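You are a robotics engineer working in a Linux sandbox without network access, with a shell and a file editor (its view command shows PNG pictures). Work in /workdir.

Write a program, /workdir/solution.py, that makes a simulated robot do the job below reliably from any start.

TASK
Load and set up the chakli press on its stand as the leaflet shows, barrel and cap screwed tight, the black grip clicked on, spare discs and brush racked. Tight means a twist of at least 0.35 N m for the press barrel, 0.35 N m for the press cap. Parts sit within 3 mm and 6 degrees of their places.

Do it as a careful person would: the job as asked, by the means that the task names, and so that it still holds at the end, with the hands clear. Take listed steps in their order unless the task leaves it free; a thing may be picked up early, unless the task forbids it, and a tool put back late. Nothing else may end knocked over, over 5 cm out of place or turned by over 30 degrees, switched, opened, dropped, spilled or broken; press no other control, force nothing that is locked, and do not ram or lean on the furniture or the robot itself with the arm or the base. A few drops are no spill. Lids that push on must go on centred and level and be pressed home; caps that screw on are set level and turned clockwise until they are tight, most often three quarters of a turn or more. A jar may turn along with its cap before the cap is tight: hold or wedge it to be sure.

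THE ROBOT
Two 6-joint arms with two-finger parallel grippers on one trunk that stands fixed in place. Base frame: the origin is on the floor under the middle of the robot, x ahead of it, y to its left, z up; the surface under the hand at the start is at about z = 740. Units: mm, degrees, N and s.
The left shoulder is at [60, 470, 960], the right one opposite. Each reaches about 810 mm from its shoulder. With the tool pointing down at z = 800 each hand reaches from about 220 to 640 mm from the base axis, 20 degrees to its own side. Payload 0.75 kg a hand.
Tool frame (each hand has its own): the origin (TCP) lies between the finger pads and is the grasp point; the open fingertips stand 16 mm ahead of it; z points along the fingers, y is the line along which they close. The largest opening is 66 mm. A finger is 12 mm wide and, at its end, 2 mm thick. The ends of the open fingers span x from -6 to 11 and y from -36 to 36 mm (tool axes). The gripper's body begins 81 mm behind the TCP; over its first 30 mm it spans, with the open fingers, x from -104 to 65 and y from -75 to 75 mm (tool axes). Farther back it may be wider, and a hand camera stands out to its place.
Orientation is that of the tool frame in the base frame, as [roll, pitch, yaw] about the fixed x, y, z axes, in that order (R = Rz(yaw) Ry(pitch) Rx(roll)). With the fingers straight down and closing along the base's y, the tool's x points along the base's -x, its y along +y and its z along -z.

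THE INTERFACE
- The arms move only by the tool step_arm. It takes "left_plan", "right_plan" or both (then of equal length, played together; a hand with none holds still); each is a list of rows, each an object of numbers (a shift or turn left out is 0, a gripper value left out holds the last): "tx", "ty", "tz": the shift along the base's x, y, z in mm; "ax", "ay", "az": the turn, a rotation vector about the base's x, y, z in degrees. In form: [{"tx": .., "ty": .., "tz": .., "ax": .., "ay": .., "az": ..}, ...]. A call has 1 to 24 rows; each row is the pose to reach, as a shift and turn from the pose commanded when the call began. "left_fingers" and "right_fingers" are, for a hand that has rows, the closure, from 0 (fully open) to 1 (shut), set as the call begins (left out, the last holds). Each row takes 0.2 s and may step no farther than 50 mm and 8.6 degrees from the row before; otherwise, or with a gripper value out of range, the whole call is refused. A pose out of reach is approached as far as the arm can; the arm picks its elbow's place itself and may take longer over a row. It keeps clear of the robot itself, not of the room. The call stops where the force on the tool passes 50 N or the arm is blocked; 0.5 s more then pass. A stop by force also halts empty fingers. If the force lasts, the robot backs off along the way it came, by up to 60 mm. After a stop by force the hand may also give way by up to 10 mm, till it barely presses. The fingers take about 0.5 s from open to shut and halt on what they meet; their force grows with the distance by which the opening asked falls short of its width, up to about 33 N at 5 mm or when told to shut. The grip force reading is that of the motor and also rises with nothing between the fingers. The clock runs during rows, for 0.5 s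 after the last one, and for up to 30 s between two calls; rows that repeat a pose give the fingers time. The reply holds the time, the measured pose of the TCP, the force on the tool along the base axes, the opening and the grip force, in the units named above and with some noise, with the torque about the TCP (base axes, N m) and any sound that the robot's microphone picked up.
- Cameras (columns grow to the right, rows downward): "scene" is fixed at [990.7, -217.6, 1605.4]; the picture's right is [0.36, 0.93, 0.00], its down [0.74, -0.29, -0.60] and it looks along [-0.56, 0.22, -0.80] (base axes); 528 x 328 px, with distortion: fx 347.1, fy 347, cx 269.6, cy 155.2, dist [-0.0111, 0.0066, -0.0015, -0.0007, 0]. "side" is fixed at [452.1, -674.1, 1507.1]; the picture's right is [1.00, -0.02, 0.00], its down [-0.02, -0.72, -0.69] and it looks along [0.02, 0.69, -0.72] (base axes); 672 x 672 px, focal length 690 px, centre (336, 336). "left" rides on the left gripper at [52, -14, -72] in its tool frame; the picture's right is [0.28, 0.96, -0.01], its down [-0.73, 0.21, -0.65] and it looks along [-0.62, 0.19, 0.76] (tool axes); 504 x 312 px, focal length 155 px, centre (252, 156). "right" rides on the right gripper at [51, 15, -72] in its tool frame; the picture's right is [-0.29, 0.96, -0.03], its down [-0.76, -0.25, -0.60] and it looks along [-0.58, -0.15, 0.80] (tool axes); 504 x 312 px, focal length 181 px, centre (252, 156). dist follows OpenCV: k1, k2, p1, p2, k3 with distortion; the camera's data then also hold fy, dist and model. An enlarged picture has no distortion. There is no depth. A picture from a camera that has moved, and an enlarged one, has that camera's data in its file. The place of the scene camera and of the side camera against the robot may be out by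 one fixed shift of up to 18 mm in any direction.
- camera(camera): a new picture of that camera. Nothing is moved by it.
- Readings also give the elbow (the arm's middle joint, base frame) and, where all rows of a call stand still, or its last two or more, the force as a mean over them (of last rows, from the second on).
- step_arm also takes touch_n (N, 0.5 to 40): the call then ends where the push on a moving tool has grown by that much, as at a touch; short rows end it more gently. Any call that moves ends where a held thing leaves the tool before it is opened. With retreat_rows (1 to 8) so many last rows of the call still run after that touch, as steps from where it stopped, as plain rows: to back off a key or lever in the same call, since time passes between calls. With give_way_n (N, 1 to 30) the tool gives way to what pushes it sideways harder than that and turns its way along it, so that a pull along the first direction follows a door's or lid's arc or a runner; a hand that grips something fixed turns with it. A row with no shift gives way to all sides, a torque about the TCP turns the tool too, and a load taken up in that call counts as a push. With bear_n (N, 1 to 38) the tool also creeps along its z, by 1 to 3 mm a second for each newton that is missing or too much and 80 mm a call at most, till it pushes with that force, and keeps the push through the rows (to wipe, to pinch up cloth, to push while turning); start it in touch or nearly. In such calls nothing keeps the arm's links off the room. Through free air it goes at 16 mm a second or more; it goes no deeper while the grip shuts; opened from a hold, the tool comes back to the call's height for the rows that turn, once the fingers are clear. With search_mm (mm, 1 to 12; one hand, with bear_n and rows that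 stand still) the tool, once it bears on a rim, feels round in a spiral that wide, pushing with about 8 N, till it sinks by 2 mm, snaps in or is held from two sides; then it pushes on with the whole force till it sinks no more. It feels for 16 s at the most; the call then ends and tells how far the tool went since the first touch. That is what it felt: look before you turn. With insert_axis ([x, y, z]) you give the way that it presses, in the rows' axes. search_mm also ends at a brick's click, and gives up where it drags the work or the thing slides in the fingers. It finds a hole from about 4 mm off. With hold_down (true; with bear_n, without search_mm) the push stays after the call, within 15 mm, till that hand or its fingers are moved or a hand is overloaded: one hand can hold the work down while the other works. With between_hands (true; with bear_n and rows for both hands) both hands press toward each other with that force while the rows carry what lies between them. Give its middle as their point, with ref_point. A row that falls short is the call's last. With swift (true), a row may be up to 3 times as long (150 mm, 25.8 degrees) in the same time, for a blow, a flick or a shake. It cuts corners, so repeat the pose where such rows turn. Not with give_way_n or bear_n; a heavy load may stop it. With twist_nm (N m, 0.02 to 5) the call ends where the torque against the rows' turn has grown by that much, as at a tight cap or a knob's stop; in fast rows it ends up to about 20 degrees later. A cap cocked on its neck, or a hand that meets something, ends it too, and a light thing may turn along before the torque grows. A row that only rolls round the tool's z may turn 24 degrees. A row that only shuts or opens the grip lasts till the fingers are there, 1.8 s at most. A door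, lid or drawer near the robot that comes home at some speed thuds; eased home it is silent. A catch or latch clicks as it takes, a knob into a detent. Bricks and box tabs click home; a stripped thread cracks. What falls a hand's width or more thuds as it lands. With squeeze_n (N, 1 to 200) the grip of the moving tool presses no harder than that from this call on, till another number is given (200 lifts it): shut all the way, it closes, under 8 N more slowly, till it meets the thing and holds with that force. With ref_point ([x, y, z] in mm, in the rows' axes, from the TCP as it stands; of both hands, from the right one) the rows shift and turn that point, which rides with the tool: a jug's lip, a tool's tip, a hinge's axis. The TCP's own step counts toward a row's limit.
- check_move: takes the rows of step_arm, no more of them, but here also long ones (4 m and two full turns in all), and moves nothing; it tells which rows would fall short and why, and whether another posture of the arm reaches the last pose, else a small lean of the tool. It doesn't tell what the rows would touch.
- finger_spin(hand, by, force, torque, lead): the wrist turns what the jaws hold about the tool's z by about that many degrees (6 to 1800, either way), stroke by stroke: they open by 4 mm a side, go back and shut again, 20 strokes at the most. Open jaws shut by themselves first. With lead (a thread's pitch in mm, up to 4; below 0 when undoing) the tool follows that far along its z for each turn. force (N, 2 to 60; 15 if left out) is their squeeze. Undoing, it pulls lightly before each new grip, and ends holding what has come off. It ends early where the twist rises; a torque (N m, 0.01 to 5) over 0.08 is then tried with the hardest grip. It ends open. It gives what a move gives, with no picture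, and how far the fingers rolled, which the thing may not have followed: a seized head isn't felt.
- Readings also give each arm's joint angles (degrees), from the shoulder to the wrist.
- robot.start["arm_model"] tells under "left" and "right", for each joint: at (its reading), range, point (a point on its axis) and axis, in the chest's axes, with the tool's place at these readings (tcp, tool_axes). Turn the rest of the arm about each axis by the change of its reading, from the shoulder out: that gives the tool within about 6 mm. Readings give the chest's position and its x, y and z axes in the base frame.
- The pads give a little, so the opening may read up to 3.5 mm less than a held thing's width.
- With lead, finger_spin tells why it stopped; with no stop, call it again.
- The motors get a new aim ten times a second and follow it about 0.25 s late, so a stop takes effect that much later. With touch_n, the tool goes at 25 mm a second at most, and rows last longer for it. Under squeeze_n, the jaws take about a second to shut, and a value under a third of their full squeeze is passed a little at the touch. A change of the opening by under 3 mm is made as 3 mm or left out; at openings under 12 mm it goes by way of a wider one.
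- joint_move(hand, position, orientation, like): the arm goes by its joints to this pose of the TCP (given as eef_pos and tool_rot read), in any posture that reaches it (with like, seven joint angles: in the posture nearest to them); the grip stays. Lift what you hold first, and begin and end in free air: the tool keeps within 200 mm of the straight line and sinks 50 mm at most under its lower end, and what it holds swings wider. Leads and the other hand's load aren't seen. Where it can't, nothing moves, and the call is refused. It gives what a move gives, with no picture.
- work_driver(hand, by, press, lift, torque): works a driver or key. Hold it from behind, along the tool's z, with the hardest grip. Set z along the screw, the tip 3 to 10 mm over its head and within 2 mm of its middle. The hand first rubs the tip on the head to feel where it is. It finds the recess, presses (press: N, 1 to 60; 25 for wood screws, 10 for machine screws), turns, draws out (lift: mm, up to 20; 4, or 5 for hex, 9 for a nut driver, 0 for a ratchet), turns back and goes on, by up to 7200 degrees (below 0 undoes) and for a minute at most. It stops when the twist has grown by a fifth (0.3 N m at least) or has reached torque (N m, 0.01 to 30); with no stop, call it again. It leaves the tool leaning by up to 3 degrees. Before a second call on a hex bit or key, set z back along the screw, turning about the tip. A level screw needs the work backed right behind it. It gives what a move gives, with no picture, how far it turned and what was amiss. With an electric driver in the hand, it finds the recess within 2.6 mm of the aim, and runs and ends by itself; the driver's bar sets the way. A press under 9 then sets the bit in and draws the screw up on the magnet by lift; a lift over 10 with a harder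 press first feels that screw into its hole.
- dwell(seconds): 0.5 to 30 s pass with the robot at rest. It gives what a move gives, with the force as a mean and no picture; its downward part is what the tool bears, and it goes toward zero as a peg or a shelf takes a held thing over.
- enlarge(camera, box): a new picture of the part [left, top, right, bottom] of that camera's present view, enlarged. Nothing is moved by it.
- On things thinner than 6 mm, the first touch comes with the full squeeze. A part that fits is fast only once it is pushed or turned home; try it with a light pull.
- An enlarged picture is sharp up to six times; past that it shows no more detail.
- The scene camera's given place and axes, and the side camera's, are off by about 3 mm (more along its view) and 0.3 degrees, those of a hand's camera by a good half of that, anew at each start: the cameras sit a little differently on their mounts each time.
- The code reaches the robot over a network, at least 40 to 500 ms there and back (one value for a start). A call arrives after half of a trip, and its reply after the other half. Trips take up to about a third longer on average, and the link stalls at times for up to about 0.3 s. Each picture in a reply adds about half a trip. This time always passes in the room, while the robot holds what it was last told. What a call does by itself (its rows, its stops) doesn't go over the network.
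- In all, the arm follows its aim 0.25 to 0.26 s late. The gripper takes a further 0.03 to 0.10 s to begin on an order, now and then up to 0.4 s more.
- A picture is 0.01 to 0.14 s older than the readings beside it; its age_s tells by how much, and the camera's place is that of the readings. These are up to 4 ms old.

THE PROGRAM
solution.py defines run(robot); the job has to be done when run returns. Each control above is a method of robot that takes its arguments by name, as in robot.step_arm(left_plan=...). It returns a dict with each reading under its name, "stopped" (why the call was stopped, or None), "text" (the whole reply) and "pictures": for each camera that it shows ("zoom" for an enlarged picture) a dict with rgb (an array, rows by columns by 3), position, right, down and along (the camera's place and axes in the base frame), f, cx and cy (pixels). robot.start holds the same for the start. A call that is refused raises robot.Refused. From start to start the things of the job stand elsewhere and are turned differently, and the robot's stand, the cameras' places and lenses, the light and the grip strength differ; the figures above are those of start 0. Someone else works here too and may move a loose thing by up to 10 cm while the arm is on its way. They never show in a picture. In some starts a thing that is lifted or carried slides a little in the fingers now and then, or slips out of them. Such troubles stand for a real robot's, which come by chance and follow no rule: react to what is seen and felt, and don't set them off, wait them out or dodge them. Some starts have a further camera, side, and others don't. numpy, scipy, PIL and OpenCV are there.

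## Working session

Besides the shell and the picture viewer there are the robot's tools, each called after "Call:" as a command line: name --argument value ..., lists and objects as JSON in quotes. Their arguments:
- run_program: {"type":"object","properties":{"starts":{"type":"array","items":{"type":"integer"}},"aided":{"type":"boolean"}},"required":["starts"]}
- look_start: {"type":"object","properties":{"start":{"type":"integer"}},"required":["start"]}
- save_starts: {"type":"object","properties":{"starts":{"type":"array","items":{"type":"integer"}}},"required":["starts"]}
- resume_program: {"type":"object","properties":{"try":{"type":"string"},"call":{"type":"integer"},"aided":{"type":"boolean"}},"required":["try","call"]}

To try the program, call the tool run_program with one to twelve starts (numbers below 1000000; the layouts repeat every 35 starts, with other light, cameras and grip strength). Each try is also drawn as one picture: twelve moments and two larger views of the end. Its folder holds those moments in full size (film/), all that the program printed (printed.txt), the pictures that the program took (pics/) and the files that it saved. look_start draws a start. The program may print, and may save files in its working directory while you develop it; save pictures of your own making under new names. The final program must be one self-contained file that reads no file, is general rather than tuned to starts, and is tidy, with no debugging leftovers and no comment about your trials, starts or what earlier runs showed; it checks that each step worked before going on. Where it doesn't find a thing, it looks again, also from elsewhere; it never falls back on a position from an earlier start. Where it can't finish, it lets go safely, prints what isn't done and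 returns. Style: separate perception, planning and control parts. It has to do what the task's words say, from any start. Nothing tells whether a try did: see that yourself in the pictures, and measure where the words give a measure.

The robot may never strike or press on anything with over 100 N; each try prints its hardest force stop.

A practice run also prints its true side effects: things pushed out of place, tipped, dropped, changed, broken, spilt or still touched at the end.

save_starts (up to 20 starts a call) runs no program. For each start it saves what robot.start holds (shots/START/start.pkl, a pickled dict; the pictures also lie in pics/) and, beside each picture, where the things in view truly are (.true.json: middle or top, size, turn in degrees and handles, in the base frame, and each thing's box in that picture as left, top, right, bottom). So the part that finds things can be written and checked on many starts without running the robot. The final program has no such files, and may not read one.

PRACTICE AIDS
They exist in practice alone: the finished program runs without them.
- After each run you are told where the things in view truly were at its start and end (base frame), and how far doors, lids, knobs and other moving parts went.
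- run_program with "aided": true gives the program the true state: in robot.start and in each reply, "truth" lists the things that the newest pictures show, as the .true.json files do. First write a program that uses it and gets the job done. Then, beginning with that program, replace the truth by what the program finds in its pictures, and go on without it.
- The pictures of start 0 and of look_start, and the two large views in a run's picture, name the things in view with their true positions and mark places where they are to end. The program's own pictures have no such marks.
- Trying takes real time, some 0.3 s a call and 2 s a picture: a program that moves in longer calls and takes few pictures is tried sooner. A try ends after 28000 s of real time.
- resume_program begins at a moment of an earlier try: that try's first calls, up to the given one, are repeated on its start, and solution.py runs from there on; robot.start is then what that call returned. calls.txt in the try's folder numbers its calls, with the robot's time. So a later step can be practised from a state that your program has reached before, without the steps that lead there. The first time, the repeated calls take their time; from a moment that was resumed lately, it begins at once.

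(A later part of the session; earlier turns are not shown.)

```bash
cd /workdir && wc -l src/*.py && cat src/j_skills.py
```

```text
   242 src/a_head.py
   207 src/b_models.py
   268 src/c_edges.py
   101 src/d_kinematics.py
   126 src/e_calibration.py
   332 src/f_scene.py
   382 src/g_planning.py
   219 src/h_control.py
   203 src/i_looking.py
   377 src/j_skills.py
   283 src/z_job.py
  2740 total


# ============================================================================ control: handling

HOVER = 16.0    # how high over its first rim a part is held to be looked at
PECKS = np.array([0 * X, 0 * X, 1.4 * X, -1.4 * X, Y, -Y])   # round a rim; widest along the camera's view
LEAST_TWIST = 0.42      # the twist that the task asks for, with the wrist's own friction


def holding(arm):
    """Whether the fingers stand as far apart as the part that they took is wide."""
    width = arm.hold.width * arm.load.scale
    return max(0.55, width - (12 if arm.load.kind.soft else 4.5)) < arm.gap < width + 3


class Hands(Scout):
    """The skills: take, carry, put in, let go, screw, click on."""

    bearing = 1.0   # how many times harder than usual a hand has to bear down on what it tightens

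    def take(self, move):
        """Close the fingers on a part. Tells whether it did, or found the part elsewhere and needs a new plan."""
        part, arm = move.part, move.arm
        if not self.approach(move):
            return False
        tool, width = part.pose @ move.grasp, move.hold.width * part.scale
        self.close_in(arm, tool, move.hold.depth + 9, abs(opening(move.hold, part.scale) - width) / 2)
        if move.hold.grounded:
            arm.line_to(shift(-Z * 1.5) @ tool, 10, force=-3 * Z)
        slide = inverse(tool) @ arm.pose
        if move.hold.inside:
            arm.widen(width)
        else:
            arm.set_gap(0, rows=4, squeeze_n=4 if part.kind.soft else 200)
        say("  closed", part.name, "gap", arm.gap, "of", width, difference(slide, np.eye(4)))  # DEV
        arm.load, arm.hold = part, move.hold
        arm.grasp = move.grasp @ motion(difference(slide, np.eye(4)) * [1, 0, 1, 0, 1, 0])
        if not holding(arm):
            raise Mishap(f"the fingers did not close on the {part.name}")
        return True

    def seize(self, move):
        """Take a part that has to be where it was last seen. Returns the arm."""
        if not self.take(move):
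            raise Mishap(f"the {move.part.name} is not where it was")
        return move.arm

    def approach(self, move):
        """Bring the open hand over a part, with two looks on the way. Tells whether it lies about as planned."""
        part, arm = move.part, move.arm
        if not np.isfinite(move.cost):
            raise Stuck(f"the {part.name} cannot be reached")
        planned, gap = part.pose, opening(move.hold, part.scale)
        self.travel(arm, backed_off(arm, part.pose @ move.grasp, 80))
        if abs(arm.gap - gap) > 3:
            arm.set_gap(gap, squeeze_n=200)
        views = []
        for distance in (35, None):
            views.append(arm.look(np.vstack(part.solids()), 12))
            if not self.see(part, views, edge_on=move.hold.flat):
                self.refind_stand() if part is self.scene.stand else self.refind(part)
                return False
            if (np.array(part.offset(part.pose, planned)) > 8).any():
                return False
            if distance:
                arm.line_to(backed_off(arm, part.pose @ move.grasp, distance), 80)
        return True

    def see(self, part, views, edge_on):
        """Bring a part's pose up to date from pictures. Seen edge on, it takes its height from what it stands on."""
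        scene = self.scene
        if part is scene.stand:
            return self.see_stand(views[-1], 8)
        if edge_on and abs(sunk := scene.sunk(part, part.pose)) < 6:
            part.pose = shift(Z * sunk) @ part.pose
        sigmas = (3, 3, 0 if edge_on else 2.5, 3, 3, 6)
        found = scene.refine(part, views[-1:], 8, sigmas)
        if found.good and len(views) > 1 and part.offset(found.pose, part.pose)[0] < 3:
            part.pose = found.pose
            found = scene.refine(part, views, 0, sigmas)
        found.score += part.kind.ragged
        if found.good:
            part.pose = part.settled(found.pose)
        return found.good

    def close_in(self, arm, tool, above, play):
        """Bring the open fingers down round a part."""
        for _ in range(3):
            self.settle(arm, shift(Z * above) @ tool, min(2.5, 0.5 * play))
            arm.line_to(tool, 20)
            if length((arm.pose - tool)[:3, 3]) > 1.5:
                arm.line_to(tool, 10)
            if length((arm.pose - tool)[:3, 3]) < 3:
                return
        raise Mishap("the fingers did not get round the part")

    @staticmethod
    def settle(arm, tool, tolerance, tries=4):
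        """Come down to a pose in free air, again if the joints stick too far beside it."""
        for attempt in range(tries):
            if attempt:
                arm.line_to(shift(Z * 5) @ tool, 30, rest=0)
            arm.line_to(tool, 15 if attempt else 40)
            say("   settle", difference(arm.pose, tool))  # DEV
            if length((arm.pose - tool)[:2, 3]) < tolerance:
                break

    def check_load(self, arm):
        """See how the part sits in the fingers. Returns by how many mm it has slid."""
        part, tool = arm.load, arm.pose
        if not holding(arm):
            raise Mishap(f"the {part.name} has slipped out")
        before = part.pose = tool @ inverse(arm.grasp)
        squash = min(1, (arm.gap + 1) / (arm.hold.width * part.scale)) if part.kind.soft else 1
        wobble = 0 if arm.hold.flat or part.kind.soft else 1.5
        found = match_held(part, arm.look(np.vstack(part.solids()), 10), tool, squash, wobble)
        say("  held", part.name, found.score, int(found.shown), arm.gap, carry(found.pose - part.pose, part.middle) @ arm.pose[:3, :3], difference(found.pose, part.pose)[3:] @ arm.pose[:3, :3])  # DEV
        if found.good:
            part.pose, arm.grasp = found.pose, inverse(found.pose) @ tool
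        elif found.score < 0.3:
            raise Mishap(f"the {part.name} is not in the fingers as it was taken")
        return np.linalg.norm(carry(part.pose - before, part.shape.corners), axis=1).max()

    def bring(self, arm, goal, height):
        """Carry the held part over a pose. Returns the turn, of those that leave it the same, that it has there."""
        for _ in range(3):
            alike = self.planner.best_alike(arm, goal)
            if alike is None:
                raise Mishap(f"the {arm.load.name} cannot be set down as it is held")
            self.travel(arm, arm.chain.within_reach(shift(Z * (height + HOVER)) @ goal @ alike @ arm.grasp, 20), 120)
            if self.check_load(arm) < 5:
                break
        return alike

    def pass_rim(self, arm, place, spread, depth):
        """Lower the held part `depth` mm past a rim that it meets within `spread` mm of this place, if it goes in."""
        for aside in carry(turn(Z * heading((place @ arm.grasp)[:, 0])), spread * PECKS):
            tool = place @ arm.grasp
            aim = shift(aside) @ tool
            self.settle(arm, shift(Z * 4) @ aim, 1.2, 2)
            for deep in range(3, depth + 7, 3):
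                arm.line_to(shift(-Z * deep) @ aim, 12, learn=False)
                sunk = (tool - arm.pose)[2, 3]
                say("   rim", 0, deep, difference(arm.pose, tool)[:3] @ self.scene.stand.pose[:3, :3], difference(arm.pose, tool)[3:])  # DEV
                if sunk > depth:
                    return True
                if deep - sunk > 3:
                    break
            arm.line_to(shift(Z * 9) @ aim, 30)
            if self.check_load(arm) > 8:
                break
        return False

    @staticmethod
    def set_down(arm, tool, slack):
        """Lower the held part till it rests, pushing if that is over `slack` mm short. Tells whether it came near."""
        for push in (2, 5, 8):
            arm.line_to(shift(-Z * 1.5) @ tool, 30, force=-push * Z)
            say("   down", push, difference(arm.pose, tool))  # DEV
            if (arm.pose - tool)[2, 3] < slack:
                return True
        return (arm.pose - tool)[2, 3] < slack + 5

    @staticmethod
    def push_home(arm, tool):
        """Push the held part down a bore that grips it, with little more force than that takes."""
        push = 0
        for _ in range(30):
            short = (arm.pose - tool)[2, 3]
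            if short < 0.8 or push > 28:
                break
            aim = max(short - 6, 0)
            arm.line_to(shift(Z * aim) @ tool, 20, force=-push * Z)
            say("   push", push, arm.force[2], difference(arm.pose, tool))  # DEV
            push += np.clip(0.6 * ((arm.pose - tool)[2, 3] - aim), -1, 3)

    def push_in(self, arm, tool, depth):
        """Push the held part so deep into a bore that may grip it. Tells whether it entered."""
        self.settle(arm, shift(Z * (depth + 3)) @ tool, 0.8)
        arm.load.mounted = True
        self.push_home(arm, tool)
        arm.load.mounted = (arm.pose - tool)[2, 3] < depth - 4
        return arm.load.mounted

    def push_on(self, part, seat, holds):
        """Set a part upright and home that is in its bore already, where lifting it would take the press along."""
        move, _ = self.planner.stroke(part, holds)
        arm = self.seize(move)
        tool = min(seat @ part.symmetries @ arm.grasp, key=lambda tool: length(difference(tool, arm.pose)[3:]))
        arm.line_to(shift(Z * max((arm.pose - tool)[2, 3], 0)) @ tool, 15, learn=False)
        self.push_home(arm, tool)
        self.let_go(arm)

    def hang(self, arm, tool, slack):
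        """Hold a part still at a pose, or as much higher as the fingers need to open. Tells whether it got there."""
        fingers = carry(tool, hand_points(round(arm.gap), arm.side))
        room = 3.5 if arm.load.kind.soft else 1.2
        tool = shift(Z * max(0, Relief(self.scene, arm.load).overlap(fingers, 0) + room)) @ tool
        self.settle(arm, tool, 0.7, 10)
        if (arm.pose - tool)[2, 3] < -0.5:
            arm.line_to(shift(Z * 0.5) @ tool, 10)
        return (arm.pose - tool)[2, 3] < slack

    def let_go(self, arm, drop=0.0):
        """Open the fingers, little by little if the part has a drop to fall, and draw back to where the hand sees it."""
        part, tool = arm.load, arm.pose
        part.pose, arm.load = shift(-Z * drop) @ tool @ inverse(arm.grasp), None
        if not drop:
            arm.exert(tool)
        else:
            arm.widen(arm.hold.width * part.scale + 1)
            if part.kind.soft:
                arm.line_to(shift(Z * 10) @ tool, 30)
        arm.set_gap(opening(arm.hold, part.scale), rows=3)
        arm.line_to(arm.chain.within_reach(shift(Z * 25) @ tool, 20), 40)
        self.travel(arm, backed_off(arm, tool, 85), 100)

    def level_in(self, disc, ring):
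        """Free a disc that has caught on the ring's top: the socket bears it while the ring slides from under it."""
        stand, overhang = self.scene.stand, unit((disc.centre - ring.centre) * [1, 1, 0])
        way = carry(stand.pose, (SOCKET + Z * 7) * stand.scale) - ring.pose[:3, 3]
        arm = self.seize(self.planner.shifting(ring, way))
        home, ring.mounted = arm.pose, False
        before, after = way - 3 * overhang, way + 7 * overhang
        for stage in (Z * 40, before + Z * 26, before, after, after + Z * 26, Z * 40):
            arm.line_to(shift(stage) @ home, 25)
        if not (self.pass_rim(arm, shift(Z * 7) @ ring.pose, 1, 3) and self.set_down(arm, home, 2)):
            raise Mishap(f"the {ring.name} did not go back in")
        ring.mounted = True
        self.let_go(arm)

    def put_aside(self, arm, place):
        alike = self.bring(arm, place, 14 * (arm.load.kind is DISC))
        self.set_down(arm, place @ alike @ arm.grasp, 4)
        self.let_go(arm)

    def lay_down(self, arm):
        """Put what a hand holds on a free place, going by feel."""
        arm.load.pose = arm.pose @ inverse(arm.grasp)
        place = self.planner.resting_place(arm)
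        if place is not None:
            tool = place @ self.planner.best_alike(arm, place) @ arm.grasp
            self.travel(arm, arm.chain.within_reach(shift(Z * 25) @ tool, 20), 120)
            self.set_down(arm, tool, 4)
        self.let_go(arm)

    def end_stroke(self, arm):
        part, seated = arm.load, arm.load.pose
        self.let_go(arm)
        part.pose = seated
        self.check_stand(arm)

    def screw(self, part, tightening):
        """Turn a part down its thread, stroke by stroke, until it has borne the twist long enough."""
        beats = tightening.beats
        for _ in range(20):
            part.pose = part.settled(part.pose)
            move, angle = self.planner.stroke(part, tightening.holds)
            arm = self.seize(move)
            begun = arm.q[5]  # DEV
            if self.spin(arm, angle):
                beats = self.tighten(arm, tightening, beats)
            say("  stroke", part.name, arm.name, angle, begun - arm.q[5], beats)  # DEV
            self.end_stroke(arm)
            if beats <= 0:
                return
        raise Stuck(f"the {part.name} does not get tight")

    @staticmethod
    def spin(arm, angle):
        """Turn the held part clockwise down its thread. Tells whether the twist has risen."""
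        start = arm.pose
        axis = (start @ inverse(arm.grasp))[:3, 3]
        arm.exert(start, 3)
        path = [shift(-Z * LEAD * a / 360) @ turn(-Z * a, axis) @ start for a in np.linspace(0, angle, 60)[1:]]
        reply = arm.follow(arm.chain.solve(np.array(path)), 34, force=-3 * Z, twist_nm=0.2)
        return bool(reply["stopped"]) or arm.torque[2] > 0.2

    def tighten(self, arm, tightening, beats):
        """Keep up the twist on the held part for some beats, or till it turns on or slips far. Returns those left.

        A beat counts the less, the weaker the twist was. Where the pads or the stand slip, the hand bears down harder.
        """
        start, turned = arm.pose, 0
        axis = (start @ inverse(arm.grasp))[:3, 3]
        asked = wanted = tightening.twist
        for _ in range(3 * tightening.beats + 10):
            here = shift(Z * (arm.pose - start)[2, 3]) @ turn(-Z * turned, axis) @ start
            arm.exert(here, self.bearing * tightening.push, asked)
            before, turned = turned, difference(start, arm.pose)[5]
            if turned > max(before + 2.2, 10) and arm.torque[2] > LEAST_TWIST:
                self.bearing = min(self.bearing + 0.35, 1.7)
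            beats -= np.interp(arm.torque[2], [LEAST_TWIST, 0.82 * wanted], [0, 1])
            asked = min(asked + np.clip(0.5 * (wanted - arm.torque[2]), -0.3, 0.07), 1.3 * wanted)
            say("   twist", turned, arm.torque[2], arm.force[2], (arm.pose - start)[2, 3])  # DEV
            if beats <= 0 or turned > 32:
                break
        return beats

    def click_on(self, grip, rod, tries):
        """Press the grip home while the other hand pinches the rod, which spares the dough.

        Once that was tried in vain, the pinch is canted so that the rod also binds in the cap,
        and made nearer to the fingertips, which leaves the grip a longer way down to them.
        """
        cost, holder, pinch, presser, press = self.planner.brace(rod, carry(grip.pose, Z * GRIP_HEIGHT * grip.scale))
        say("brace", cost, holder.name, holder.chain.solve(pinch).round(), pinch[:3, 2], presser.chain.solve(press).round())  # DEV
        if not np.isfinite(cost):
            raise Stuck("the press cannot be reached with both hands")
        holder.set_gap(WIDEST, squeeze_n=200)
        presser.set_gap(0, squeeze_n=200)
        self.travel(holder, pinch @ shift(-Z * 60))
        try:
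            self.pinch(holder, pinch @ shift(-Z * min(2 * tries ** 0.6, 4.5)), ROD_WIDTH * grip.scale)
            pinched, self.active = holder.pose, None
            self.travel(presser, presser.chain.within_reach(shift(Z * 25) @ press, 20), 120)
            if tries:
                holder.roll(-7 * np.sign(holder.q[5]))
            self.press(presser, shift(0.6 * (holder.pose @ inverse(pinched) @ press - press)[:3, 3]) @ press)
            holder.line_to(shift(Z) @ pinched, 15, force=2 * Z)
            say("  lifted", difference(holder.pose, pinched))  # DEV
        finally:
            if self.active is presser:
                self.park()
            self.active = holder
            holder.set_gap(WIDEST, rows=3)
            holder.line_to(pinch @ shift(-Z * 60), 60)

    @staticmethod
    def pinch(arm, tool, width):
        """Reach level for an upright rod and close on it, a little higher or lower if the fingers meet something."""
        for higher in (0, 2, -2, 4):
            for _ in range(4):
                arm.line_to(shift(Z * (higher + 4)) @ tool @ shift(-Z * 6), 50, rest=0)
                arm.line_to(shift(Z * higher) @ tool, 15)
                say("   pinch", difference(arm.pose, tool)[:3] @ tool[:3, :3])  # DEV
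                if length((arm.pose - tool)[:3, 3] - Z * higher) < 1.5:
                    break
            arm.set_gap(0, rows=4)
            say("   pinched", arm.gap, difference(arm.pose, tool)[:3] @ tool[:3, :3])  # DEV
            if abs(arm.gap + 1 - width) < 3:
                return
            arm.set_gap(WIDEST, rows=3)
        raise Mishap("the fingers did not close on the plunger's rod")

    def press(self, arm, tool):
        """Push down with the shut fingers, harder and harder until there is a snap."""
        self.settle(arm, shift(Z * 5) @ tool, 1.5)
        arm.line_to(tool, 15, force=-2 * Z)
        for push in range(4, 47, 3):
            if arm.snapped or arm.force[2] > 37 or (tool - arm.pose)[2, 3] > 11:
                break
            arm.exert(shift(Z * (arm.pose - tool)[2, 3]) @ tool, push)
            say("   press", push, arm.force[2], difference(arm.pose, tool)[:3])  # DEV
        arm.exert(arm.pose)
        arm.line_to(arm.chain.within_reach(shift(Z * 25) @ tool, 20), 40)

    def drag_stand(self, arm, way):
        """Slide the stand in short steps, pulling the harder the more it lags. Tells whether it went along."""
        start, pull, gone = arm.pose, 11 * unit(way), 0
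        for _ in range(int(length(way) / 10) + 7):
            aim = shift(unit(way) * min(gone + 12, length(way))) @ start
            arm.line_to(aim, 40, force=pull - (3 + 0.4 * length(pull)) * Z)
            lag, gone = (aim - arm.pose)[:3, 3], (arm.pose - start)[:3, 3] @ unit(way)
            pull += 0.18 * lag * [1, 1, 0]
            say("  dragged", lag, pull, arm.gap, arm.force)  # DEV
            if lag[2] < -3.5 or length(pull) > 25 or gone > length(way) - 4:
                break
        self.release_stand(arm)
        return gone > 5

    def release_stand(self, arm):
        stand, before = self.scene.stand, self.scene.stand.pose
        self.let_go(arm)
        after, stand.pose = stand.pose, before
        self.scene.move_stand(shift([*after[:2, 3], before[2, 3]]) @ turn(Z * heading(after[:, 0])))
        self.refind_stand()
```

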